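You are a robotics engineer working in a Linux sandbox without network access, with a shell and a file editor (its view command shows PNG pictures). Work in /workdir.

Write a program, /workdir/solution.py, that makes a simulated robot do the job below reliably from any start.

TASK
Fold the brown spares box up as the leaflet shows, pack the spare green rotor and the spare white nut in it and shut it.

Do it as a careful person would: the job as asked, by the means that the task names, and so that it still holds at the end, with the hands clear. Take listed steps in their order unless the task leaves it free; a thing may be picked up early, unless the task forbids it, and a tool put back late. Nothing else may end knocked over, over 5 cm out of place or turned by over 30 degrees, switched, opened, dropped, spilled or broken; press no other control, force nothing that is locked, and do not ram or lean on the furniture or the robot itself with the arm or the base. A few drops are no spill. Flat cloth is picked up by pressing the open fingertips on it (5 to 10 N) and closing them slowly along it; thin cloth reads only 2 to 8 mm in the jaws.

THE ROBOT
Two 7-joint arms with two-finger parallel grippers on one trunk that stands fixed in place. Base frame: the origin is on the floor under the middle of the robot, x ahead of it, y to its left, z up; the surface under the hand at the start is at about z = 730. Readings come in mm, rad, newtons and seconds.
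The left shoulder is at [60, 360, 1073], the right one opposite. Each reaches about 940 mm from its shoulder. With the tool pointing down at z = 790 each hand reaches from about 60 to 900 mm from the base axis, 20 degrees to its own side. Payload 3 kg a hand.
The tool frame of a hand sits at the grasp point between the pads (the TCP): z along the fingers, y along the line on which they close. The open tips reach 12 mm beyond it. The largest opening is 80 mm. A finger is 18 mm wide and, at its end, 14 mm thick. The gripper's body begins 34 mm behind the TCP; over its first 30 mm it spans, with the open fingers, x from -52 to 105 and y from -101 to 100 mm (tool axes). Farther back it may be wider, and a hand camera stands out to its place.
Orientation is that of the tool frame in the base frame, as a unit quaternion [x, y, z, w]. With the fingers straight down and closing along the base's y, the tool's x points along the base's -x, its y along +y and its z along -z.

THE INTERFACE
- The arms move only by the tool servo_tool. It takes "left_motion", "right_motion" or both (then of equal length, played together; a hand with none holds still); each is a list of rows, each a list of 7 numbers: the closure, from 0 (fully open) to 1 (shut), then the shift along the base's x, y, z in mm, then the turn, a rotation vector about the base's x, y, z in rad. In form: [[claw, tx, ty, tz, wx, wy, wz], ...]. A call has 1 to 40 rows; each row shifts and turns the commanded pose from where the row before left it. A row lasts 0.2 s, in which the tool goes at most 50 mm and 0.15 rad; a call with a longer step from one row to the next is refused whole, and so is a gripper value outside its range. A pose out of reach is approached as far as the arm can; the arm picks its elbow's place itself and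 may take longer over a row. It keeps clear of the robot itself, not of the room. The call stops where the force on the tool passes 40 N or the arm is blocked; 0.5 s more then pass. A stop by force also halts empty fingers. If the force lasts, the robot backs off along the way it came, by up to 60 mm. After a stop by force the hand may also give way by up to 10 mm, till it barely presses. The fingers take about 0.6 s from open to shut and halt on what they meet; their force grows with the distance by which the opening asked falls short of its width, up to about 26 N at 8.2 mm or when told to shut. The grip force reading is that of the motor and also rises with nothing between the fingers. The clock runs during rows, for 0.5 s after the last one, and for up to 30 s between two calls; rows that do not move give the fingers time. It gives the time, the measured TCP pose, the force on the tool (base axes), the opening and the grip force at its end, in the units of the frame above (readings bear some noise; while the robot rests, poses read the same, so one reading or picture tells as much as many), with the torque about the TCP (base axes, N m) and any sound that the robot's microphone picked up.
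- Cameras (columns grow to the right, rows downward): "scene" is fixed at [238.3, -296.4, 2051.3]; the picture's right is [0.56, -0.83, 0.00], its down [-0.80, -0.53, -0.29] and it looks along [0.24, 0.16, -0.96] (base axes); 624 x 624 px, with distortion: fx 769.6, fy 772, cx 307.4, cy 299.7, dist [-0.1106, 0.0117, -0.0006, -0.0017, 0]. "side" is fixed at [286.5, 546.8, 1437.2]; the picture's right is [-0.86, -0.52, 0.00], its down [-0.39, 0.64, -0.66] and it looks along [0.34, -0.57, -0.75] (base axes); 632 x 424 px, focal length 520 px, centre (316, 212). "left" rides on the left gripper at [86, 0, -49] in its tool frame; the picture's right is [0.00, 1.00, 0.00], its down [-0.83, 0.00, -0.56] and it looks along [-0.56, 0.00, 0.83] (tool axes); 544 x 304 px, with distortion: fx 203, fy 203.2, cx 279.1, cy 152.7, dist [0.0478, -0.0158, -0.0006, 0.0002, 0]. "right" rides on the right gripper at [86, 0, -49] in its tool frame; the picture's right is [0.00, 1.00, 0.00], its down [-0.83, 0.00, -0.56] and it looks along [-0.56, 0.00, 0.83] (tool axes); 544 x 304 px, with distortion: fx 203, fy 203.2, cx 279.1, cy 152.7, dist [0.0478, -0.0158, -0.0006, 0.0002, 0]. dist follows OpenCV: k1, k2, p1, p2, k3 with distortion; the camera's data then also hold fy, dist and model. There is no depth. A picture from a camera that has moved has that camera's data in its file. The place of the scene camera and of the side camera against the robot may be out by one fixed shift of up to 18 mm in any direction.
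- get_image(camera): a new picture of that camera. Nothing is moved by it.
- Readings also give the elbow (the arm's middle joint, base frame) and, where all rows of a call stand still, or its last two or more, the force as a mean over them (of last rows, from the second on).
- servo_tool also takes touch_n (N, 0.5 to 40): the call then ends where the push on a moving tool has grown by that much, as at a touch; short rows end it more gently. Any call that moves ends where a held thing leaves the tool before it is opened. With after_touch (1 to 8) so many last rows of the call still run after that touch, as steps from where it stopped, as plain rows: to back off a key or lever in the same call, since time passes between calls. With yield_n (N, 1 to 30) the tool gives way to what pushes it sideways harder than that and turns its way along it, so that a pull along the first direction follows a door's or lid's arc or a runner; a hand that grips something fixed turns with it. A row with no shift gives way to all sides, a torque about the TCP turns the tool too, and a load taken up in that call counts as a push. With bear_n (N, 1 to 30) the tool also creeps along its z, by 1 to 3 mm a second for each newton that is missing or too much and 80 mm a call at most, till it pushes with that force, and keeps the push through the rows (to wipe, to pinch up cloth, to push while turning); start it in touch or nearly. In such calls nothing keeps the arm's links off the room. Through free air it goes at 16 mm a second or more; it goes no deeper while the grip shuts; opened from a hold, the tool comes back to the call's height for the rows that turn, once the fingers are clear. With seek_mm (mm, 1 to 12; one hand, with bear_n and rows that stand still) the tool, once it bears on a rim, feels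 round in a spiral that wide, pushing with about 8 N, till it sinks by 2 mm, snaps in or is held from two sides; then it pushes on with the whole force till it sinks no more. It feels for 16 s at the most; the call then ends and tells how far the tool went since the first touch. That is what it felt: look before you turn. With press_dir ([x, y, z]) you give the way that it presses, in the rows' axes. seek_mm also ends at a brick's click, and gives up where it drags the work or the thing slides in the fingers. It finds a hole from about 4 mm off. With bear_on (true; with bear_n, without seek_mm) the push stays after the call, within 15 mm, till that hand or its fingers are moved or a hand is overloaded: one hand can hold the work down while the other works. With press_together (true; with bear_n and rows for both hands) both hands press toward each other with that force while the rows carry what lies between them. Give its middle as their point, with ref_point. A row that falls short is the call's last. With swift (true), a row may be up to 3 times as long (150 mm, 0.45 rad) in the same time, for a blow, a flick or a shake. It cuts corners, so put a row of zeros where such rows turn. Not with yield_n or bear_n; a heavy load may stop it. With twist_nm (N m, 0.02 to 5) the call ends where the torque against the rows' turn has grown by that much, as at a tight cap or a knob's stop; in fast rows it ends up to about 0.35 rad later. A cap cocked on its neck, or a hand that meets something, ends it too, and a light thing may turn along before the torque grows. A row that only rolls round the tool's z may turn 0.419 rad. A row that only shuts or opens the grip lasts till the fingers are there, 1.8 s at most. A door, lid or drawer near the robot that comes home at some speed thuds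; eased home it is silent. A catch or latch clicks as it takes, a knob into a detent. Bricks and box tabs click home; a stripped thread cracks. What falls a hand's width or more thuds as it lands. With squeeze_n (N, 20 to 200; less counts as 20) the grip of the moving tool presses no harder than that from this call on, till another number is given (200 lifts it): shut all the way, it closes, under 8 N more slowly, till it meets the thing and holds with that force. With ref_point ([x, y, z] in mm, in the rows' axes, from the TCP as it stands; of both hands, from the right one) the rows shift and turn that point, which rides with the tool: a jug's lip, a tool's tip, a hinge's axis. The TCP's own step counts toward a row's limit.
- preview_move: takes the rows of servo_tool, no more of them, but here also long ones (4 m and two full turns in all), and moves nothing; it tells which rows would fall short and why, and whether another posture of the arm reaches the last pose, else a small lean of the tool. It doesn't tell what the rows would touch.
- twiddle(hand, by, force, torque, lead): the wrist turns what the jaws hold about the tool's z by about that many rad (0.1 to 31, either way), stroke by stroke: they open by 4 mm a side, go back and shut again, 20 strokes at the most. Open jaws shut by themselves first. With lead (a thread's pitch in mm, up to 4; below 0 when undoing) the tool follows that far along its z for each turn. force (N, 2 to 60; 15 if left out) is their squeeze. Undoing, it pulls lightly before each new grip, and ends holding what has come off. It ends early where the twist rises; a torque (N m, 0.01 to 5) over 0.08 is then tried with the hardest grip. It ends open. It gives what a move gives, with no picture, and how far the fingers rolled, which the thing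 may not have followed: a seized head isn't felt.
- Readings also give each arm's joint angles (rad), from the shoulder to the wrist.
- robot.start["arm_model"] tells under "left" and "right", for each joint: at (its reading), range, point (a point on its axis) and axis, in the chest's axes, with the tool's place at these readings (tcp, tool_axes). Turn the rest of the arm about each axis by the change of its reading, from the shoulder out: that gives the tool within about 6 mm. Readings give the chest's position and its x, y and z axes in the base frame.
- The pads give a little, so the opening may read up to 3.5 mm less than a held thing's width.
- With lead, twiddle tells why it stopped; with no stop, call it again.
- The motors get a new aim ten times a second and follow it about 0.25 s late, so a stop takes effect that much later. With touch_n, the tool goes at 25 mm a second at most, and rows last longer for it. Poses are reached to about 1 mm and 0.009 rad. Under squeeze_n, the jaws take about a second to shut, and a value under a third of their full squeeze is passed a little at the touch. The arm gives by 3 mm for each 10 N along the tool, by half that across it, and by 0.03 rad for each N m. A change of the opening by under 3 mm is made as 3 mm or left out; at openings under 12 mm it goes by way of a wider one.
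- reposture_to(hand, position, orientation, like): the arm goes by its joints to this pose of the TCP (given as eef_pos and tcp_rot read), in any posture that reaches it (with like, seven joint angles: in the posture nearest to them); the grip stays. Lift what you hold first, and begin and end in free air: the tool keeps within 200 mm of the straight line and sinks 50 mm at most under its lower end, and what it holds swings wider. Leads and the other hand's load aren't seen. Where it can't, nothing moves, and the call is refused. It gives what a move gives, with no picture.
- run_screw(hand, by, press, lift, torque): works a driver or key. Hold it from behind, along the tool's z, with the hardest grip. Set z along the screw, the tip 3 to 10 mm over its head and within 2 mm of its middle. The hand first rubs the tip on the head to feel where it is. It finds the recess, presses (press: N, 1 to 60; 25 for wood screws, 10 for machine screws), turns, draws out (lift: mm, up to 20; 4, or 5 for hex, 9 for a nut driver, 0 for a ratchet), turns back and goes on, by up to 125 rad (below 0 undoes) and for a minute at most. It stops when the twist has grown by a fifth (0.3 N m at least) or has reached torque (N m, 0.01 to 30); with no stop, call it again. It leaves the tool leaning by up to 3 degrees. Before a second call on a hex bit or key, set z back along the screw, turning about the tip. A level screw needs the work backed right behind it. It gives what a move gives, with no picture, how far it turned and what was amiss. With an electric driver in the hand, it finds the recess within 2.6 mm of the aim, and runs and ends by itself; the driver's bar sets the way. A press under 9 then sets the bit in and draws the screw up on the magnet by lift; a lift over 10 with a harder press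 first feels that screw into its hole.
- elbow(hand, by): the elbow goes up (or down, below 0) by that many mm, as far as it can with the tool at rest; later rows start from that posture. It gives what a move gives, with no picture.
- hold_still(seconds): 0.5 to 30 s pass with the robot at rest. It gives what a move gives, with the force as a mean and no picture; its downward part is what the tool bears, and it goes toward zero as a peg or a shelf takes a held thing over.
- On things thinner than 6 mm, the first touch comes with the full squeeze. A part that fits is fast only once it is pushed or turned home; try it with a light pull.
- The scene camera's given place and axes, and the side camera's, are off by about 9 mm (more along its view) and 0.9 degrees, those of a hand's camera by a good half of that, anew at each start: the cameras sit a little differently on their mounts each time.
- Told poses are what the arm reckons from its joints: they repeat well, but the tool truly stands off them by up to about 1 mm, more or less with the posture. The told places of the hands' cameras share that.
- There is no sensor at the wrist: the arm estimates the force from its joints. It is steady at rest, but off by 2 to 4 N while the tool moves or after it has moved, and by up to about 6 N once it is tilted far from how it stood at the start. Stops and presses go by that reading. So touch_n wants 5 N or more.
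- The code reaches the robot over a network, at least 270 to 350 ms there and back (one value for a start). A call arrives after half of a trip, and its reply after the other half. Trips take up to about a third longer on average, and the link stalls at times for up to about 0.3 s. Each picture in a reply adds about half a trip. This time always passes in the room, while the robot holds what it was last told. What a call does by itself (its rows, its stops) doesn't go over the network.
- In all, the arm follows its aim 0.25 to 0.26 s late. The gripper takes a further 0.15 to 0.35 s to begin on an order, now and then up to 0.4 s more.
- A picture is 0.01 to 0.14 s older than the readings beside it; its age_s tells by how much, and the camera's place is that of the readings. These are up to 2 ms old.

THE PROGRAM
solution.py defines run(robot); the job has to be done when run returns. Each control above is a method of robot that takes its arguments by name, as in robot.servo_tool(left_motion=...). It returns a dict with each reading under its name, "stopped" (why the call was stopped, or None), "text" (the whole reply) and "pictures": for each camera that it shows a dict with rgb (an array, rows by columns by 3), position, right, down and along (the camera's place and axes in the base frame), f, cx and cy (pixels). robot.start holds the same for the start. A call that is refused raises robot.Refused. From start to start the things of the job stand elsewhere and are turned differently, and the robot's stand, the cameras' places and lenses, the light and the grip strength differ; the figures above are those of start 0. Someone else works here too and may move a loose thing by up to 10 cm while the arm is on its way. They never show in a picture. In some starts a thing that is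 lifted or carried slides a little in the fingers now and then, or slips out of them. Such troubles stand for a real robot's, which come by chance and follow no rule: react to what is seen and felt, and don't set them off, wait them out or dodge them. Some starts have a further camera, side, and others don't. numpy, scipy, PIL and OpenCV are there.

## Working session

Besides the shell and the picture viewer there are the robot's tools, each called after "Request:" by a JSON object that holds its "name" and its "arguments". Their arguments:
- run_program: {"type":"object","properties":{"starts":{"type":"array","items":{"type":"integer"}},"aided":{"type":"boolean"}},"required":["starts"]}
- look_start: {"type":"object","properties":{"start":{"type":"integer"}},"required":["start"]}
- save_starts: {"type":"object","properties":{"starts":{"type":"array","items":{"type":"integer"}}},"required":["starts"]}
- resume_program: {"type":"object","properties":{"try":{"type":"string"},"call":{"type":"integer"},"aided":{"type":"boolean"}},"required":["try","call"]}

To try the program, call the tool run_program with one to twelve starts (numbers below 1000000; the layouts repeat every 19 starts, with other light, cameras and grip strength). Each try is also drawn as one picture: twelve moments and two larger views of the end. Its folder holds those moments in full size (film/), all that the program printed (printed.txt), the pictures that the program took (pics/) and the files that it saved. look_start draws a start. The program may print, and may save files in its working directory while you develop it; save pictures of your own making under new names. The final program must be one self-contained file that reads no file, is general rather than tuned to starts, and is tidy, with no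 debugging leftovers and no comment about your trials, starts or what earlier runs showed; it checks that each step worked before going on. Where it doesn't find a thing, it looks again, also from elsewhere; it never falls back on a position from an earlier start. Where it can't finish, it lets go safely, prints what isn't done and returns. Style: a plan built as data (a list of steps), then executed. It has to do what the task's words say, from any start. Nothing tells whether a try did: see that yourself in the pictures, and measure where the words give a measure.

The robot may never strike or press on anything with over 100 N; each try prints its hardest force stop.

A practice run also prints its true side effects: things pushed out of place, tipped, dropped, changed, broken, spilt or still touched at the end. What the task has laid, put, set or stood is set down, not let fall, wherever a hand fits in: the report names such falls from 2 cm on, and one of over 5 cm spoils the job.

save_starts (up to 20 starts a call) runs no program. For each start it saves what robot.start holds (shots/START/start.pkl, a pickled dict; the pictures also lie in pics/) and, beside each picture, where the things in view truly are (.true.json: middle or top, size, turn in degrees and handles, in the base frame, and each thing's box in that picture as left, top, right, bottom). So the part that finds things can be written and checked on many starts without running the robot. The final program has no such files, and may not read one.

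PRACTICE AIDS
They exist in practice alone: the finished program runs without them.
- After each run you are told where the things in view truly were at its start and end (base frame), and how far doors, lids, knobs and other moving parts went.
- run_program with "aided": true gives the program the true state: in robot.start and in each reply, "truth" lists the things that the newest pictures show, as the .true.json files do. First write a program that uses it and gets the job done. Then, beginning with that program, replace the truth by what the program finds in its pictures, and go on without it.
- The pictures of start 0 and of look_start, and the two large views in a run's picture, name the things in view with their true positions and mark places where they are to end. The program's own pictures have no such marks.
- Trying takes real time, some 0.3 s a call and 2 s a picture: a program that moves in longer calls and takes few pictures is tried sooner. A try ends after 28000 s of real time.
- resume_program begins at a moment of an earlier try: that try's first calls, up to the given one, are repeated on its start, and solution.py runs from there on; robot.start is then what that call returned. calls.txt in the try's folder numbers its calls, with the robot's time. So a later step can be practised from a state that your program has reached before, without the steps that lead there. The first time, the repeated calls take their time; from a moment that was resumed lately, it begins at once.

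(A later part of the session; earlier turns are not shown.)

```bash
cd /workdir; C=190 my/L
```

```text
/workdir/runs/069_start0
  reposture
  reposture
  reposture
  reposture
== square
  reposture
  reposture
[24] square_up  L 0,230,22 e 0,0,0 F -2,-1,0 R 0,-40,22 e 0,0,0 F -2,-1,-2 | ELBOW430
[25] square_up  L 0,231,15 e 0,1,7 F -6,2,18 R 0,-40,15 e 0,0,7 F -6,-4,13 | ELBOW428
[28] square_up  L -81,270,15 e 3,-1,7 F 5,-2,15 R -48,2,15 e 3,-1,7 F 1,-7,13 | box=-50,39 y6 ELBOW439
[30] square_up  L -84,271,35 e 0,0,0 F -1,-1,-1 R -51,3,34 e 0,0,0 F 0,1,-3 | box=-52,40 y6 ELBOW440
[31] stand_back  L 0,231,124 e 0,1,-1 F -1,0,0 R 0,-40,124 e 0,0,0 F -1,-2,-2 | box=4,-3 y-1
  reposture
  reposture
[37] stand_back  L 20,300,192 e 0,0,0 F -1,-2,1 R 20,-140,192 e 0,0,0 F -2,-1,-4 | box=4,-3 y-1 ELBOW494
  ->  at 494,17 y-1.1 clicks 0
== square
  reposture
  reposture
[43] square_up  L 0,230,23 e 0,0,0 F 1,-1,2 R 0,-40,23 e 0,0,0 F -2,0,-3 | ELBOW475
[44] square_up  L 0,230,15 e 0,0,7 F -4,1,20 R -1,-40,15 e -1,0,7 F -4,-4,14 | ELBOW479
[46] square_up  L -4,232,15 e 4,-1,7 F 7,-3,17 R -1,-39,15 e 2,-2,7 F 0,-7,13 | box=-1,2 y1 ELBOW478
[47] square_up  L -9,234,34 e 0,1,0 F -1,-3,0 R -3,-37,34 e 0,0,-1 F -2,1,-5 | box=-3,3 y1 ELBOW477
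[48] stand_back  L 0,230,125 e 0,0,0 F -1,-3,0 R 0,-40,125 e 0,0,0 F 0,1,-3 | ELBOW466
  reposture
  reposture
[54] stand_back  L 20,300,192 e 0,0,0 F -1,0,1 R 20,-140,192 e 0,0,0 F -2,-1,-1 | ELBOW493
  ->  at 491,20 y0.0 clicks 0
== near side
  reposture
[58] reach  R 40,-43,24 e 0,0,0 F 0,-1,-2 | ELBOW493
[60] pin  R 39,-44,17 e 1,1,10 F -2,-1,18 | ELBOW493
[61] pin  R 39,-44,17 e 2,1,11 F -3,-1,22 | ELBOW493
  reposture
[65] reach  L -137,45,120 e 0,0,100 F -1,-1,0 left hand out of reach, approached as far as the arm can: row 1 (row 1: the arm would meet the other arm; short by 15.0 mm and 0.0 rad) |
TROUBLE a pose is out of reach
[66] stand_back  L -136,45,120 e 0,0,-50 F -2,-1,0 R 37,-45,45 e 0,0,-125 F -1,1,-2 left hand out of reach, approached as far as the arm can: row 1 (row 1: the arm would meet the other arm; 
```

```bash
cd /workdir && ls && cat src/a_head.py && cat src/b_arms.py
```

```text
__pycache__
build.py
card.py
dry.py
kin.py
lib.py
my
pics
prim.py
runs
shots
solution.py
src
start0
"""Fold the brown spares box, pack the rotor and the nut in it and shut it.

One hand pins the card while the other lifts a panel and bends it well past its place, so that it springs back
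to about where it belongs. After every step both hand cameras look at the box, and a hinged model of the blank
is fitted to its outline: that gives the pose for the next step and tells whether the last one worked.

Box frame (mm): origin on the table under the middle of the base, u away from the robot, v toward the lid, z up.
Angles are in degrees; a panel that lies flat with its parent is at 0.
"""
import re
from collections import namedtuple

import cv2
import numpy as np
from scipy.optimize import least_squares
from scipy.spatial.transform import Rotation

HANDS = ('left', 'right')
OUTWARD = {'left': 1, 'right': -1}
FAR, NEAR = 1, -1
END = {FAR: 'far', NEAR: 'near'}
TABLE_Z = 730.0
TIP, TIP_HALF_WIDTH, FINGER = 11.7, 9.0, 14.0
CARD = 3.0


class Trouble(Exception):
    """A step can't go on as planned."""


def sin(degrees):
    return np.sin(np.radians(degrees))


def cos(degrees):
    return np.cos(np.radians(degrees))


def turn(axis, degrees):
    return Rotation.from_euler(axis, degrees, degrees=True)


def between(corners, parts):
    """The corners of a path with each leg cut into so many parts, without the first corner."""
    return [point for a, b in zip(corners, corners[1:]) for point in np.linspace(a, b, parts + 1)[1:]]


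# ---------------------------------------------------------------------------------------------- the blank

Panel = namedtuple('Panel', 'parent hinge outward outline')


def blank_panels():
    """The die cut, parents before their children."""
    def strip(half, start, end):
        return [(-half, start), (half, start), (half, end), (-half, end)]

    panels = {
        'base': Panel(None, (0, 0), (1, 0), strip(96.5, -89, 89)),
        'front wall': Panel('base', (0, -89), (0, -1), strip(97.5, -89, -137)),
        'wall top': Panel('front wall', (0, -137), (0, -1), strip(96, -137, -144)),
        'inner wall': Panel('wall top', (0, -144), (0, -1), strip(94, -144, -191)),
        'back wall': Panel('base', (0, 89), (0, 1), strip(97, 89, 137)),
        'lid': Panel('back wall', (0, 137), (0, 1), strip(92, 137, 305.6)),
        'flap': Panel('lid', (0, 305.6), (0, 1), [(-88, 305.6), (88, 305.6), (76, 346), (-76, 346)]),
    }
    for s, end in END.items():
        for name, parent, hinge, outward, outline in (
                ('side', 'base', (96.5, 0), (s, 0), [(96.5, -86), (145, -86), (145, 86), (96.5, 86)]),
                ('front ear', f'{end} side', (120, -86), (0, -1),
                 [(99.5, -86), (99.5, -146.5), (132, -146.5), (143, -127), (143, -86)]),
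                ('back ear', f'{end} side', (120, 86), (0, 1), [(99.5, 86), (143, 86), (143, 141.5), (99.5, 141.5)]),
                ('wing', 'lid', (92, 220), (s, 0),
                 [(92, 143), (108, 151), (124, 168), (133, 188), (133, 283), (92, 298)])):
            panels[f'{end} {name}'] = Panel(parent, (s * hinge[0], hinge[1]), outward, [(s * u, v) for u, v in outline])
    return panels


PANELS = blank_panels()
HINGES = [name for name in PANELS if name != 'base']


class Box:
    """Where the box stands and how far each panel is folded."""

    def __init__(self, x, y, yaw, angles=None):
        self.x, self.y, self.yaw = x, y, yaw
        self.angles = {**dict.fromkeys(HINGES, 0.0), **(angles or {})}

    @property
    def origin(self):
        return np.array([self.x, self.y, TABLE_Z])

    def to_base(self, points):
        return self.origin + turn('z', self.yaw).apply(points)

    def from_base(self, points):
        return turn('z', -self.yaw).apply(np.asarray(points) - self.origin)


def front_chain(wall, top, inner, along):
    """(v, z) on the outer face of the inner wall, so far along it, for these three folds."""
    point, heading = np.array([-89, CARD / 2]), 0
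    for fold, length in ((wall, 48), (top, 7), (inner, along)):
        heading += fold
        point = point + length * np.array([-cos(heading), sin(heading)])
    return point - CARD / 2 * np.array([sin(heading), cos(heading)])


def lid_chain(wall, lid, along, off=0.0):
    """(v, z) so far along the lid and so far off its middle plane to the outside."""
    heading = wall + lid
    return np.array([89 + 48 * cos(wall) + along * cos(heading) + off * sin(heading),
                     CARD / 2 + 48 * sin(wall) + along * sin(heading) - off * cos(heading)])


# ----------------------------------------------------------------------------------------------- the arms

Pose = namedtuple('Pose', 'position rotation opening')


def tool(yaw=0, lean=0):
    """Fingers down. At yaw 0 the camera is toward the robot; a lean swings the tips toward +v."""
    return turn('x', lean) * turn('z', yaw) * turn('y', 180)


def own(hand, lean=0):
    """Jaws along u, with the camera, and the lean if any, to the hand's own side."""
    return tool(-90 * OUTWARD[hand], -OUTWARD[hand] * lean)


def tip(point, rotation, opening=0.0, at=(0, 0), depth=TIP):
    """The pose that puts a place on the finger tips (x and y in the tool frame) at this point."""
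    return Pose(np.array(point, float) - rotation.apply([*at, depth]), rotation, opening)


def nose(rotation, heading, opening=0.0):
    """The place on the finger tips that comes first along a level heading."""
    x, y, _ = rotation.inv().apply([*heading, 0])
    return (np.sign(x) * TIP_HALF_WIDTH, 0) if abs(x) > abs(y) else (0, np.sign(y) * (FINGER + opening / 2))


def posture(start, hand, pose, splay):
    """Joint angles that reach a pose with the elbow swung outward by so many degrees."""
    model = {key: np.array(value, float) for key, value in start['arm_model'][hand].items()
             if key in ('at', 'range', 'point', 'axis', 'tcp', 'tool_axes')}
    easy = np.radians(EASY_JOINTS[hand])
    axes = model['axis'] / np.linalg.norm(model['axis'], axis=1, keepdims=True)

    def misfit(joints):
        spin, shift = np.eye(3), np.array(start['chest position'], float)
        for index, joint in enumerate(Rotation.from_rotvec(axes * (joints - model['at'])[:, None]).as_matrix()):
            point = model['point'][index]
            shift, spin = shift + spin @ (point - joint @ point), spin @ joint
            if index == 3:
                rise = -OUTWARD[hand] * (spin @ axes[3])[2]
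        twist = pose.rotation.inv() * Rotation.from_matrix(spin @ model['tool_axes'].T)
        return [*(shift + spin @ model['tcp'] - pose.position), *(300 * twist.as_rotvec()),
                30 * (rise - sin(splay)), *(3 * (joints - easy)[[0, 2]])]
    low, high = model['range'].T.copy()
    low[1] = easy[1] - 0.5
    return least_squares(misfit, easy, bounds=(low + 0.05, high - 0.05)).x


EASY_JOINTS = {'left': (-60, 30, 70, 140, -45, 35, -50), 'right': (10, 22, 15, 132, -8, 32, -60)}
SPLAY = {'left': 25, 'right': 5}


class Arms:
    """Plays paths of poses in the base frame and keeps the newest readings."""

    def __init__(self, robot):
        self.robot = robot
        self.reading = robot.start
        self.aim = {hand: self.pose(hand) for hand in HANDS}
        self.clicks = 0

    def pose(self, hand):
        return Pose(np.array(self.reading[f'{hand}_eef_pos'], float),
                    Rotation.from_quat(self.reading[f'{hand}_tcp_rot']), self.opening(hand))

    def opening(self, hand):
        return float(np.clip(self.reading[f'{hand}_gripper_width'], 0, 80))

    def force(self, hand):
        return np.array(self.reading[f'{hand}_force'], float)

    def play(self, paths, step=45.0, swing=0.13, **options):
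        """Move along the paths (of equal length) in rows of at most so many mm and rad."""
        stations = self.stations(paths, step, swing)
        while stations:
            batch = stations[:40]
            rows = {f'{hand}_motion': self.rows(self.aim[hand], [s[hand] for s in batch]) for hand in paths}
            self.take(self.robot.servo_tool(**rows, **options))
            stopped = self.reading['stopped']
            if not stopped and 'out of reach' not in self.reading['text']:
                self.aim.update(batch[-1])
                stations = stations[40:]
                continue
            row = re.search(r'row (\d+)', stopped or '')
            reached = min(int(row.group(1)), len(batch)) if row else len(batch)
            before = {**self.aim, **batch[reached - 1]}
            for hand in HANDS if stopped else paths:
                self.aim[hand] = self.pose(hand)._replace(opening=before[hand].opening)
            if not stopped or 'left the tool' not in stopped or options.get('squeeze_n'):
                raise Trouble(stopped or 'a pose is out of reach')
            stations = [{**before, **station} for station in stations[reached - 1:]]
            return self.play({hand: [s[hand] for s in stations] for hand in HANDS}, step, swing, **options)

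    def stations(self, paths, step, swing):
        """Cut the paths into rows; each station holds the poses at the end of one row."""
        stations, last = [], {hand: self.aim[hand] for hand in paths}
        for poses in zip(*paths.values()):
            goal = dict(zip(paths, poses))
            legs = {hand: self.leg(last[hand], goal[hand]) for hand in paths}
            parts = max(max(np.linalg.norm(shift) / step, np.linalg.norm(spin) / swing) for shift, spin in legs.values())
            parts = max(1, int(np.ceil(parts - 1e-6)))
            for share in np.arange(1, parts + 1) / parts:
                stations.append({hand: Pose(last[hand].position + share * shift,
                                            Rotation.from_rotvec(share * spin) * last[hand].rotation, goal[hand].opening)
                                 for hand, (shift, spin) in legs.items()})
            last = goal
        return stations

    @staticmethod
    def leg(start, goal):
        return goal.position - start.position, (goal.rotation * start.rotation.inv()).as_rotvec()

    def rows(self, start, poses):
        return [[float(1 - goal.opening / 80), *map(float, np.concatenate(self.leg(last, goal)))]
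                for last, goal in zip([start] + poses, poses)]

    def take(self, reading):
        self.reading = reading
        self.clicks += ''.join(re.findall(r'heard:.*', reading['text'])).count('click')

    def fly(self, hand, pose, splay=None):
        """Go through free air by the joints, which keeps the elbows off each other and off the walls."""
        joints = posture(self.robot.start, hand, pose, SPLAY[hand] if splay is None else splay)
        try:
            self.take(self.robot.reposture_to(hand=hand, position=pose.position.tolist(),
                                              orientation=pose.rotation.as_quat().tolist(), like=joints.tolist()))
        except self.robot.Refused as refusal:
            raise Trouble(f'the {hand} arm has no way there: {refusal}') from refusal
        if self.reading['stopped']:
            self.aim = {h: self.pose(h)._replace(opening=self.aim[h].opening) for h in HANDS}
            raise Trouble(self.reading['stopped'])
        self.aim[hand] = pose._replace(opening=self.aim[hand].opening)

    def picture(self, camera):
        return self.robot.get_image(camera=camera)['pictures'][camera]
```

```bash
cd /workdir && cat src/d_steps.py
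```

```text
# ------------------------------------------------------------------------------------- moves about the box

CRUISE = 125


class Job:
    """The arms, the eyes and what is known about the box; poses are given in the box frame."""

    def __init__(self, robot):
        self.arms = Arms(robot)
        self.eyes = Eyes()
        self.box = None
        self.home = None

    def go(self, hand, *poses, **options):
        self.go_both({hand: poses}, **options)

    def go_both(self, paths, **options):
        spin = turn('z', self.box.yaw)
        self.arms.play({hand: [Pose(self.box.to_base(p.position), spin * p.rotation, p.opening) for p in poses]
                        for hand, poses in paths.items()}, **options)

    def in_box_frame(self, pose):
        return Pose(self.box.from_base(pose.position), turn('z', -self.box.yaw) * pose.rotation, pose.opening)

    def aim(self, hand):
        return self.in_box_frame(self.arms.aim[hand])

    def felt(self, hand, at=(0, 0)):
        """Where a place on the finger tips is, by the arm's readings."""
        pose = self.in_box_frame(self.arms.pose(hand))
        return pose.position + pose.rotation.apply([*at, TIP])

    def hover(self, hand, goal, cruise=CRUISE, splay=None):
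        """Go straight up and then across, to above the goal."""
        if self.aim(hand).position[2] < cruise - 1:
            self.go(hand, raised(self.aim(hand), cruise))
        above = raised(goal, cruise)
        self.arms.fly(hand, Pose(self.box.to_base(above.position), turn('z', self.box.yaw) * above.rotation, 0), splay)

    def reach(self, hand, goal, cruise=CRUISE, splay=None):
        self.hover(hand, goal, cruise, splay)
        self.go(hand, raised(goal, cruise - 20), raised(goal, cruise - 40), goal)

    def pin(self, hand, point, rotation, opening=80.0, at=(0, 0), force=25.0, splay=None):
        """Press the finger tips on the card and leave them there."""
        def pose(rise):
            return tip(np.add(point, (0, 0, rise)), rotation, opening, at)
        self.reach(hand, pose(8), splay=splay)
        idle = self.arms.force(hand)[2]
        inward = self.box.from_base([60, 360 * OUTWARD[hand], TABLE_Z + point[2]]) - point
        give = np.array([0, 0, -1]) + 0.3 * inward / np.linalg.norm(inward)
        depth, missing = 0.0, force
        while missing > 4 and depth < 16:
            depth += min(missing / 2.6, 10)
            self.go(hand, pose(0)._replace(position=pose(0).position + depth * give), step=5)
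            missing = force - (self.arms.force(hand)[2] - idle)
        if missing > force / 2 or abs(self.felt(hand, at)[2] - point[2]) > 6:
            raise Trouble('the card is not where the hand was to hold it')

    def stand_back(self, cruise=CRUISE):
        """Lift both hands off and take them to where their cameras see the whole box."""
        self.go_both({hand: [raised(self.aim(hand), cruise)] for hand in HANDS})
        views = {hand: tip((max(0, 510 - self.box.x), v, 180), own(hand), 80) for hand, v in (('left', 300), ('right', -140))}
        for hand in sorted(HANDS, key=lambda h: -OUTWARD[h] * (views[h].position - self.aim(h).position)[1]):
            self.hover(hand, views[hand], cruise)
        self.go_both({hand: pause(views[hand], 2) for hand in HANDS})

    def look(self, expected=None):
        self.box = self.eyes.track([self.arms.picture(hand) for hand in HANDS], self.box, expected or {})


def raised(pose, z):
    return pose._replace(position=np.array([*pose.position[:2], max(pose.position[2], z)]))


def pause(pose, rows=4):
    return [pose] * rows


class Edge:
    """The free edge of a panel, worked by a shut hand; places are (distance out from the crease, height)."""

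    def __init__(self, job, hand, crease, outward, length, rotation):
        self.job, self.hand, self.length, self.rotation = job, hand, length, rotation
        self.crease, self.outward = np.array(crease, float), np.array(outward, float)
        self.floor = 0.0

    def pose(self, out, z):
        return tip((*(self.crease + out * self.outward), z), self.rotation, at=nose(self.rotation, -self.outward))

    def felt(self):
        place = self.job.felt(self.hand, nose(self.rotation, -self.outward))
        return (place[:2] - self.crease) @ self.outward, place[2]

    def go(self, *places, **options):
        self.job.go(self.hand, *[self.pose(*place) for place in places], **options)

    def engage(self):
        """Feel the card's height, skim the table up to the edge and press on it."""
        length = self.length
        self.job.reach(self.hand, self.pose(length - 22, 9))
        self.go((length - 22, 0.5), step=3)
        skim = self.felt()[1] - CARD + 0.7
        self.floor = skim + 1.2
        self.go((length - 22, 9), (length + 6, 9), (length + 6, self.floor), step=10)
        for _ in range(3):
            error = self.felt()[1] - skim
            if abs(error) < 0.25:
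                break
            self.floor -= error
            self.go((length + 6, self.floor))
        self.go((length - 1, self.floor), (length - 7, self.floor + 0.5), step=3)
        return self.felt()[0] - length

    def pry(self, top=62):
        """Lift the flat panel by the friction on its edge; tells the angle that it then keeps."""
        self.crease = self.crease + self.outward * self.engage()
        length = self.length
        self.go(*[((length - 5.5) * cos(a), self.floor + (length - 1.8) * sin(a)) for a in np.linspace(0, top, 9)], step=10)
        self.go((length + 10, length * sin(top)), step=20)
        return spring_back(top)

    def sweep(self, start, stop, dig):
        """Push the raised panel over from one angle to another, and let it come back."""
        length, reach = self.length, self.length - 7

        def place(a):
            if a <= 85:
                return length * cos(a) + 1.5 * sin(a) - 3, 1.5 + length * sin(a) - 7
            return reach * cos(a) - sin(a), 1.5 + reach * sin(a) - 1.5 * cos(a) - dig * max(0, -cos(a))
        self.go((length + 10, length + 10), (length + 8, place(start)[1]), step=20)
        self.go(*[place(a) for a in np.linspace(start, stop, int((stop - start) / 10) + 2)], step=10)
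        self.go(*[place(a) for a in np.arange(stop, 88, -15)], (15, length - 3), (15, length + 30), step=14)

    def fold(self, start, stop, dig, rotation=None):
        if start < 22:
            start = self.pry()
        else:
            self.job.reach(self.hand, self.pose(self.length + 10, self.length + 10))
        self.rotation = rotation or self.rotation
        self.sweep(start, stop, dig)


def spring_back(angle):
    """The angle that a crease keeps after being bent this far."""
    return 0.575 * angle - 7


# ---------------------------------------------------------------------------------------------- the steps

def square_up(job):
    """Slide the blank, under both hands, to where it lies square and has room all round."""
    spots = {'left': np.array([0, 230, CARD]), 'right': np.array([0, -40, CARD])}
    goals = {hand: job.box.from_base(job.home.to_base(spots[hand])) for hand in HANDS}

    def poses(places, rise):
        return {hand: [tip(places[hand] + (0, 0, rise), turn('z', -job.box.yaw) * own(hand))] for hand in HANDS}
    for hand, (above,) in poses(spots, 8).items():
        job.hover(hand, above)
    job.go_both(poses(spots, 8))
    job.go_both(poses(spots, -7), step=5)
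    job.go_both(poses(goals, -7), step=10)
    job.go_both(poses(goals, 20), step=10)
    job.box = Box(job.home.x, job.home.y, 0, job.box.angles)


def fold_side(job, s):
    worker, holder = ('right', 'left') if s == FAR else ('left', 'right')
    other_up = job.box.angles[f'{END[-s]} side'] > 20
    job.pin(holder, (-s * (0 if other_up else 40), 48 * s, CARD), own(holder, 18), 50 if other_up else 80, (TIP_HALF_WIDTH, 0))
    edge = Edge(job, worker, (96.5 * s, -45 * s), (s, 0), 48.5, own(worker))
    edge.fold(job.box.angles[f'{END[s]} side'], SIDE_STOP, dig=2, rotation=own(worker, 12))


SIDE_STOP = 168
EAR_SWING = [(142, 128), (115, 130), (95, 130), (78, 124), (64, 113), (55, 99), (52, 81)]


def swing_ear(job, hand, s, front, way, height):
    """Push an ear round with the shut fingers along a level way, and come back."""
    def pose(u, v, z=height):
        return tip((s * u, -v if front else v, z), own(hand))
    job.reach(hand, pose(*way[0]))
    job.go(hand, *[pose(*place) for place in way[1:]], step=12)
    job.go(hand, *[pose(*place) for place in way[-2:4:-1]], pose(58, 125), pose(60, 132, 90), step=15)


def turn_front_ears(job):
    job.pin('left', (-17, 120, CARD), tool())
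    for s in (NEAR, FAR):
        if job.box.angles[f'{END[s]} front ear'] < 40:
            swing_ear(job, 'right', s, True, EAR_SWING, 36)


def turn_back_ears(job):
    job.pin('right', (0, -86, 51), own('right', 10), force=17)
    for s in (NEAR, FAR):
        if job.box.angles[f'{END[s]} back ear'] < 75:
            swing_ear(job, 'left', s, False, EAR_SWING[:-1] + [(52, 73), (58, 55), (68, 50), (77, 50)], 34)


def roll_front_wall(job):
    """Stand the front wall up, roll it over the ears and pinch the inner wall home."""
    hand, u, rotation, gap = 'right', 50, tool(180), 44
    ahead = nose(rotation, (0, 1))[1] / FINGER

    def outer(v, z, opening=gap):
        return tip((u, v, z), rotation, opening, nose(rotation, (0, 1), opening))

    def inner(v, z, opening=gap):
        return tip((u, v, z), rotation, opening, (0, ahead * opening / 2))

    def behind(wall, top, fold):
        place = front_chain(wall, top, fold, 49.5) - (0, 5) if wall + top + fold < 90 else front_chain(wall, top, fold, 44.5)
        return outer(*(place + 2 * np.array([cos(wall), -sin(wall)])))

    job.pin('left', (-17, 120, CARD), tool(), force=28)
    edge = Edge(job, hand, (u, -89), (0, -1), 105, rotation)
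    found = edge.engage() + 105
    edge.go(*[(found + out, edge.floor + z) for out, z in ((-5.5, 0), (-5.5, 6), (-5.5, 13), (-6.5, 26), (-12, 42), (-19, 54))],
            step=10)
    edge.go((111, 54), (111, 8), step=15)
    job.go(hand, *pause(outer(-200, 3)), outer(-189, 2), outer(-188, 10), outer(-186, 20), step=6)
    job.go(hand, *[behind(*folds) for folds in ((15, 12, 10), (21, 19, 14), (28, 32, 14))], step=10)
    job.go(hand, *[behind(*folds) for folds in ((35, 44, 14), (48, 46, 14), (60, 46, 14))], step=10)
    job.go(hand, *[behind(*folds) for folds in ((72, 46, 14), (80, 46, 14))], step=10)
    job.go(hand, *[behind(80, top, 14) for top in (58, 70, 84)], step=6)
    job.go(hand, inner(-55, 44), step=4)
    job.go(hand, inner(-55, 50.5), step=4)
    for _ in range(3):
        job.go(hand, inner(-47, 50.5), inner(-59, 50.5), step=4)
    job.go(hand, inner(-47, 50.5), step=4)
    job.go(hand, inner(-45, 50.5, 48), inner(-43, 50.5, 52), inner(-41, 50.5, 56), inner(-38, 50.5, 60), step=3)
    job.go(hand, inner(-40, 50, 60), inner(-41, 43, 60), inner(-43, 36, 57), step=4)
    job.go(hand, inner(-46, 29, 50), inner(-50, 22, 42), step=4)
    job.go(hand, inner(-53, 15, 39), inner(-56, 10, 36), inner(-61, 5.5, 30), inner(-68, 6, 22), inner(-75, 7.5, 13), step=3)
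    job.go(hand, *pause(tip((u, -85.5, 8), rotation), 5))
    job.go(hand, *pause(tip((u, -85, 8), rotation, 24), 5), tip((u, -85, 70), rotation, 24))
    job.go(hand, *pause(tip((u, -84, 70), rotation)), tip((u, -84, 57), rotation))
    job.go(hand, tip((u, -84, 40), rotation), step=2)


def fold_wing(job, s):
    job.pin('right', (-15 * s, 170, CARD), own('right', 18), 70, at=(TIP_HALF_WIDTH, 0))
    edge = Edge(job, 'left', (92 * s, 268), (s, 0), 41, own('left'))
    edge.fold(job.box.angles[f'{END[s]} wing'], 172, dig=4, rotation=own('left', 12))


def fold_flap(job):
    job.pin('right', (0, 170, CARD), own('right', 18), 70, at=(TIP_HALF_WIDTH, 0))
    edge = Edge(job, 'left', (0, 305.6), (0, 1), 40.4, tool())
    edge.fold(job.box.angles['flap'], 172, dig=4, rotation=own('left', 12))


def raise_back_wall(job):
    """Lead the lid up by its flap, held taut so that the back wall's crease takes the fold."""
    def pose(wall, lid, lean, opening=0.0, back=0.0):
        return tip((0, *lid_chain(wall, lid, 168.6)), tool(0, lean), opening, depth=26 + back)
    job.pin('right', (-96.5, -45, 49.5), own('right', 25), 0, at=(TIP_HALF_WIDTH, 0), force=22)
    start = (job.box.angles['back wall'], job.box.angles['lid'], 0)
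    job.reach('left', pose(*start, 32), 170)
    job.go('left', *pause(pose(*start)), squeeze_n=20)
    way = [start, (10, 18, 10), (30, 20, 25), (50, 20, 35), (72, 20, 42)]
    job.go('left', *[pose(*p) for p in between(way, 4)], step=12, squeeze_n=20)
    job.go('left', *[pose(*p) for p in between([way[-1], (28, 15, 25)], 7)], step=15)
    job.go('left', *pause(pose(28, 15, 25, 56)), pose(28, 15, 25, 56, 60), step=15)


def shut_lid(job):
    """Push the lid over from behind with one hand while the other holds the box and then tucks the flap in."""
    slant = own('right', 25)

    def pusher(wall, lid, along, off=CARD / 2):
        rotation = own('left', np.interp(wall + lid, (115, 150), (40, 18)))
        corner = TIP_HALF_WIDTH * abs(rotation.apply([1, 0, 0]) @ (0, sin(wall + lid), -cos(wall + lid)))
        return tip((30, *lid_chain(wall, lid, along, off + corner)), rotation)

    def tucker(v, z):
        return tip((-25, v, z), slant, at=(-TIP_HALF_WIDTH, 0))

    job.pin('right', (-25, -86, 51), slant, 0, at=(TIP_HALF_WIDTH, 0), force=20)
    wall, lid = job.box.angles['back wall'], job.box.angles['lid']
    job.go('left', tip((0, 340, 200), own('left', 20)), pusher(wall, lid, 195, 30), pusher(wall, lid, 150, 22))
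    way = [(wall, lid, 150), (35, 20, 145), (50, 25, 138), (65, 30, 130), (80, 33, 125), (88, 35, 125)]
    job.go('left', *[pusher(*p) for p in between(way, 3)], step=14)
    job.go('right', tucker(-70, 66), tucker(-125, 66), step=10)
    job.go('left', *[pusher(90, a, 115) for a in (41, 45, 51, 55, 61, 65, 68, 72)], step=10)
    job.go('right', tucker(-72, 64), step=8)
    job.go_both({'left': [pusher(90, 76, 115), pusher(90, 80, 115)], 'right': [tucker(-73, 64), tucker(-77, 64)]}, step=5)
    job.go('right', tucker(-108, 70), tucker(-115, 90), step=10)
    job.go('left', *[pusher(90, a, 115) for a in (84, 87, 90, 92)], step=5)
    job.go('left', raised(job.aim('left'), 90), step=5)
```

```bash
cd /workdir && cat src/dev.py src/x_aided.py src/t.py dry.py build.py; cat my/L; cat my/C
```

```text
# ---- development harness (never part of the final program)
import sys, pickle, traceback
sys.path.insert(0,'/workdir')
import kin, card
SH={'near side':'LS','far side':'RS','near front ear':'LF','far front ear':'RF','near back ear':'LB','far back ear':'RB','front wall':'FW','wall top':'WT','inner wall':'IW','back wall':'BW','lid':'LID','near wing':'LW','far wing':'RW','flap':'FL'}
TN={n:'brown spares box '+n.replace('near','left').replace('far','right').replace(' wing',' lid wing').replace('flap','lid flap') for n in SH}
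def I(v): return ','.join(str(int(round(x))) for x in v)
def log(*a):
    with open('log.txt','a') as f: print(*a,file=f)
class Dev:
    truth={}; told={}; job=None; n=0; pics=[]
    arms={h:kin.Arm(pickle.load(open('/workdir/shots/0/start.pkl','rb')),h) for h in HANDS}
def note(r):
    for t in r.get('truth') or []: Dev.truth[t['name']]=t
def true_box():
    b=Dev.truth.get('brown spares box')
    if not b: return None
    yaw=[b['yaw']]
    for n,o in (('near side',90),('far side',-90),('front wall',180),('back wall',0)):
        if TN[n] in Dev.truth:
            a=Dev.truth[TN[n]]['axis']; y=(np.degrees(np.arctan2(a[1],a[0]))-o+180)%360-180
            if abs(y-b['yaw'])<0.9: yaw.append(y)
    return Box(*b['centre'][:2],float(np.mean(yaw)),{n:Dev.truth[TN[n]]['now'] for n in SH if TN[n] in Dev.truth})
class Spy:
    def __init__(s,robot):
        s.r=robot; s.start=robot.start; s.Refused=getattr(robot,'Refused',Exception); note(robot.start)
    def get_image(s,camera):
        r=s.r.get_image(camera=camera); note(r); return r
    def elbow(s,**k):
        r=s.r.elbow(**k); note(r); log('  elbow',k,I(r[k['hand']+'_elbow'])); return r
    def hold_still(s,**k):
        r=s.r.hold_still(**k); note(r); return r
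    def reposture_to(s,**k):
        r=s.r.reposture_to(**k); note(r); log('  reposture'); return r
    def servo_tool(s,**k):
        r=s.r.servo_tool(**k); note(r); job=Dev.job
        box=job.box or Box(0,0,0); o=''
        where=[f for f in traceback.extract_stack()[:-1] if f.name not in('go','go_both','play','<listcomp>')][-1]
        for h in HANDS:
            if h+'_motion' not in k: continue
            aim=job.arms.aim[h].position+np.sum(np.array(k[h+'_motion'])[:,1:4],0); p=np.array(r[h+'_eef_pos']); Z=turn('z',-box.yaw); w=r[h+'_gripper_width']
            o+=f" {h[0].upper()} {I(box.from_base(p))} e {I(Z.apply(p-aim))} F {I(Z.apply(r[h+'_force']))}"+(f" w{w:.1f}" if 0.3<w<79 else '')
        extra=[l[:150] for l in r['text'].split('\n') if not l.startswith(('t:','left_','right_','chest ','left joints allow','stops so far','hardest press','right joints allow'))]
        t=true_box(); a=''
        if t:
            for n,v in t.angles.items():
                if abs(v-Dev.told.get(n,0))>=1.5: Dev.told[n]=v; a+=f' {SH[n]}={v:.0f}'
            d=box.from_base(t.origin)[:2]; b=Dev.truth['brown spares box']; st=f" box={I(d)} y{t.yaw-box.yaw:.0f}"+(f" t{b['tilt']}" if b['tilt'] else '')
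            if job.box and (np.abs(d).max()>1.6 or abs(t.yaw-box.yaw)>0.9 or b['tilt']): a+=st
            for h in HANDS:
                c=card.clearance({SH[n]:v for n,v in t.angles.items()},t.from_base(r[h+'_eef_pos']),(turn('z',-t.yaw)*Rotation.from_quat(r[h+'_tcp_rot'])).as_matrix(),r[h+'_gripper_width'],0)
                a+=''.join(f" {h[0].upper()}:{n}{v:.0f}" for n,v in c.items() if not n.startswith(('tip','fing')))
        g,n=kin.arm_gap(Dev.arms,{h:r[h+'_joint angles'] for h in HANDS})
        if g<15: a+=f' GAP {n}{g:.0f}'
        for h in HANDS:
            if abs(r[h+'_elbow'][1])>425: a+=f" ELBOW{r[h+'_elbow'][1]:.0f}"
        log(f"[{r['t']:.0f}] {where.name}",o,*extra,'|'+a)
        with open('data.pkl','ab') as f: pickle.dump(({k:v for k,v in r.items() if k not in('pictures','text')},{h+'':job.arms.aim[h].position for h in HANDS},where.name),f)
        return r
def keep(pics,tag,box=None):
    Dev.n+=1; t=true_box()
    pickle.dump(dict(pics=pics,tag=tag,truth=dict(Dev.truth),true=t and (t.x,t.y,t.yaw,t.angles),guess=box and (box.x,box.y,box.yaw,box.angles)),open(f'look{Dev.n:02d}.pkl','wb'))
class Eyes:
    def track(s,pics,box,expected):
        keep(pics,Dev.tag,box); return true_box()
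SURVEY=[{'left':((520,300,960),-90),'right':((520,-230,960),90)},{'left':((540,210,950),180),'right':((540,-130,950),180)}]
def survey(job):
    pics=[]
    for view in SURVEY:
        for h,(p,yaw) in view.items(): job.arms.fly(h,Pose(np.array(p,float),tool(yaw),80))
        pics+=[job.arms.picture(h) for h in HANDS]
    pics.append(job.arms.picture('scene'))
    keep(pics,'survey'); job.box=true_box()
HOMES={(541,-29):(490,20),(505,-36):(490,20),(641,-45):(580,0)}
STEPS=[('square',square_up,()),('square',square_up,()),('near side',fold_side,(NEAR,)),('far side',fold_side,(FAR,)),('front ears',turn_front_ears,()),('front wall',roll_front_wall,()),
 ('back ears',turn_back_ears,()),('far wing',fold_wing,(FAR,)),('near wing',fold_wing,(NEAR,)),('flap',fold_flap,()),('back wall',raise_back_wall,()),('shut',shut_lid,())]
def play_steps(job,steps):
    for name,act,args in steps:
        log('==',name); Dev.tag=name
        try: act(job,*args)
        except Trouble as t: log('TROUBLE',t); job.stand_back(170); job.look(); return
        job.stand_back(); job.look()
        log('  ->',' '.join(f'{SH[n]}={v:.0f}' for n,v in job.box.angles.items() if abs(v)>2),f'at {job.box.x:.0f},{job.box.y:.0f} y{job.box.yaw:.1f} clicks {job.arms.clicks}')
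def run(robot):
    job=Job(Spy(robot)); Dev.job=job; survey(job); job.home=Box(490,20,0)
    play_steps(job,STEPS[:6])
"""kinematic dry run of the steps: arm gap, hand gap, elbows, reach, hand-card clearance"""
import numpy; numpy.set_printoptions(precision=0,suppress=True,linewidth=200)
import sys,pickle,numpy as np,traceback
sys.path.insert(0,'/workdir')
import kin,card
src=''.join(open(f'/workdir/src/{p}.py').read() for p in ('a_head','b_arms','d_steps','dev','x_aided'))
exec(compile(src,'sol','exec'))
import os
SPLAY.update(left=float(os.environ.get('SL',25)),right=float(os.environ.get('SR',5)))
st=pickle.load(open('/workdir/shots/0/start.pkl','rb'))
def swivel(A,q,p,R,d):
    pc,Rc,P,Ax=A.fk(q); J=A.jac(pc,P,Ax); J[3:]*=300; n=np.linalg.svd(J)[2][-1]
    if (A.fk(q+1e-3*n)[2][3]-P[3])[1]*d<0: n=-n
    return A.ik(p,R,q+0.06*n,n=2)[0]
import os
EL={'left':float(os.environ.get('EL',520)),'right':float(os.environ.get('ER',-400))}
class Fake:
    def posture(s):
        for h in HANDS:
            for i in range(80):
                e=EL[h]-s.A[h].fk(s.q[h])[2][3][1]
                if abs(e)<8: break
                s.q[h]=swivel(s.A[h],s.q[h],s.p[h],s.R[h].as_matrix(),np.sign(e))
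    def __init__(s):
        s.start=st; s.A=Dev.arms; s.q={h:np.array(st[h+'_joint angles']) for h in HANDS}
        s.p={h:np.array(st[h+'_eef_pos'],float) for h in HANDS}; s.R={h:Rotation.from_quat(st[h+'_tcp_rot']) for h in HANDS}; s.w={h:80. for h in HANDS}; s.t=0; s.reset()
    def reset(s): s.worst={'gap':(999,''),'hand':(999,''),'reach':(0,''),'elbowR':(0,''),'elbowL':(0,''),'lim':(9,''),'sink':(0,'')}
    def read(s):
        r={'t':s.t,'stopped':None,'text':''}
        for h in HANDS:
            r.update({h+'_eef_pos':s.p[h].copy(),h+'_tcp_rot':s.R[h].as_quat(),h+'_gripper_width':s.w[h],h+'_force':[0,0,0],h+'_finger_force':20,h+'_joint angles':s.q[h],h+'_elbow':s.A[h].fk(s.q[h])[2][3]})
        return r
    Refused=KeyError
    def upd(s,key,v,low,note):
        if (v<s.worst[key][0]) if low else (v>s.worst[key][0]): s.worst[key]=(v,note)
    def reposture_to(s,hand,position,orientation,like):
        where='fly'+hand[0]+'<'+[f for f in traceback.extract_stack()[:-1] if f.name not in('fly','hover','reach','<listcomp>')][-1].name
        h=hand; q0=s.q[h]; p0=s.p[h]; p1=np.array(position); q1=np.array(like); s.t+=2.5
        s.upd('reach',np.linalg.norm(s.A[h].fk(q1)[0]-p1),False,where)
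        for k in np.linspace(0,1,9):
            s.q[h]=q0+(q1-q0)*k; p,R,P,_=s.A[h].fk(s.q[h]); s.p[h]=p; s.R[h]=Rotation.from_matrix(R)
            g,nm=kin.arm_gap(s.A,s.q); s.upd('gap',g,True,where+':'+nm); s.upd('elbow'+h[0].upper(),abs(P[3][1]),False,where)
            s.upd('sink',min(p0[2],p1[2])-p[2],False,where)
            if np.linalg.norm(s.p['left']-s.p['right'])<260: s.upd('hand',kin.hand_gap(*[(s.p[h],s.R[h].as_matrix(),s.w[h]) for h in HANDS]),True,where)
        if '-f' in sys.argv: print('   ',where.ljust(16),p1,np.degrees(q1),P[3])
        s.p[h]=p1; s.R[h]=Rotation.from_quat(orientation)
        return s.read()
    def elbow(s,**k): return s.read()
    def servo_tool(s,**k):
        f=[f for f in traceback.extract_stack()[:-1] if f.name not in('go','go_both','play','<listcomp>')][-1]; where=f.name
        hs=[h for h in HANDS if h+'_motion' in k]; n=len(k[hs[0]+'_motion']); s.t+=0.2*n+0.9
        def upd(key,v,low,note=''):
            if (v<s.worst[key][0]) if low else (v>s.worst[key][0]): s.worst[key]=(v,where+note)
        for i in range(n):
            for h in hs:
                row=k[h+'_motion'][i]; s.p[h]=s.p[h]+row[1:4]; s.R[h]=Rotation.from_rotvec(row[4:])*s.R[h]; s.w[h]=80*(1-row[0])
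                s.q[h],e=s.A[h].ik(s.p[h],s.R[h].as_matrix(),s.q[h],n=8); upd('reach',e,False,h[0])
                room=np.minimum(s.q[h]-s.A[h].lim[:,0],s.A[h].lim[:,1]-s.q[h]); upd('lim',room.min()*57,True,f'{h[0]}{room.argmin()+1}')
                upd('elbow'+h[0].upper(),abs(s.A[h].fk(s.q[h])[2][3][1]),False)
            if i%2==0 or i==n-1:
                g,nm=kin.arm_gap(s.A,s.q)
                for h in hs:
                    for j in range(12):
                        if g>8: break
                        q2={**s.q,h:swivel(s.A[h],s.q[h],s.p[h],s.R[h].as_matrix(),OUTWARD[h])}; g2,n2=kin.arm_gap(s.A,q2)
                        if g2<=g: break
                        s.q,g,nm=q2,g2,n2
                upd('gap',g,True,':'+nm)
                if np.linalg.norm(s.p['left']-s.p['right'])<260: upd('hand',kin.hand_gap(*[(s.p[h],s.R[h].as_matrix(),s.w[h]) for h in HANDS]),True)
        return s.read()
def pin(self,hand,point,rotation,opening=80.,at=(0,0),force=25,**k):
    self.reach(hand,tip(point,rotation,opening,at),**k)
Job.pin=pin
AFTER={'far side':{'far side':80},'near side':{'near side':80},'back wall':{'back wall':21,'lid':14}}
def dry(x,y,only=None):
    rob=Fake(); job=Job(rob); Dev.job=job; job.box=Box(x,y,0); job.home=Box(x,y,0); print('--- box',x,y)
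    for view in SURVEY: [job.arms.fly(h,Pose(np.array(p,float),tool(yaw),80)) for h,(p,yaw) in view.items()]
    for name,act,args in [('survey',lambda j:0,())]+STEPS[1:]:
        if only and name not in only and name!='survey': continue
        t=rob.t
        act(job,*args); job.stand_back(); job.box.angles.update(AFTER.get(name,{}))
        w=rob.worst; o=''
        for k,lim,low in (('gap',25,1),('hand',12,1),('reach',2,0),('elbowR',410,0),('elbowL',640,0),('lim',5,1),('sink',20,0)):
            if (w[k][0]<lim if low else w[k][0]>lim): o+=f' {k} {w[k][0]:.0f} ({w[k][1]})'
        if o or '-v' in sys.argv: print(f'{name:11s} {rob.t-t:3.0f}s',o)
        if '-q' in sys.argv: print('     ',*[str(np.degrees(rob.q[h]).round())+str(rob.A[h].fk(rob.q[h])[2][3].round()) for h in HANDS])
        rob.reset()
    print('total',int(rob.t))
if __name__=='__main__':
    only=[a for a in sys.argv[1:] if not a[0].isdigit() and a[0]!='-']
    for a in [a for a in sys.argv[1:] if a[0].isdigit()] or ['420,100','490,20','580,-20']: dry(*map(float,a.split(',')),only)
import sys
parts=sys.argv[1:]
open('/workdir/solution.py','w').write(''.join(open(f'/workdir/src/{p}.py').read() for p in parts))
#!/bin/bash
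d=$(ls -d /workdir/runs/* | tail -${N:-1} | head -1); echo $d; cut -c1-${C:-220} $d/log.txt | tail -${1:-200}
#!/bin/bash
# call number of the last call that ended at or before time $1 in try $2
d=$(ls -d /workdir/runs/${2:-*}* | tail -1); awk -v t=$1 '$2<=t+0.6{l=$0} END{print l}' $d/calls.txt
```

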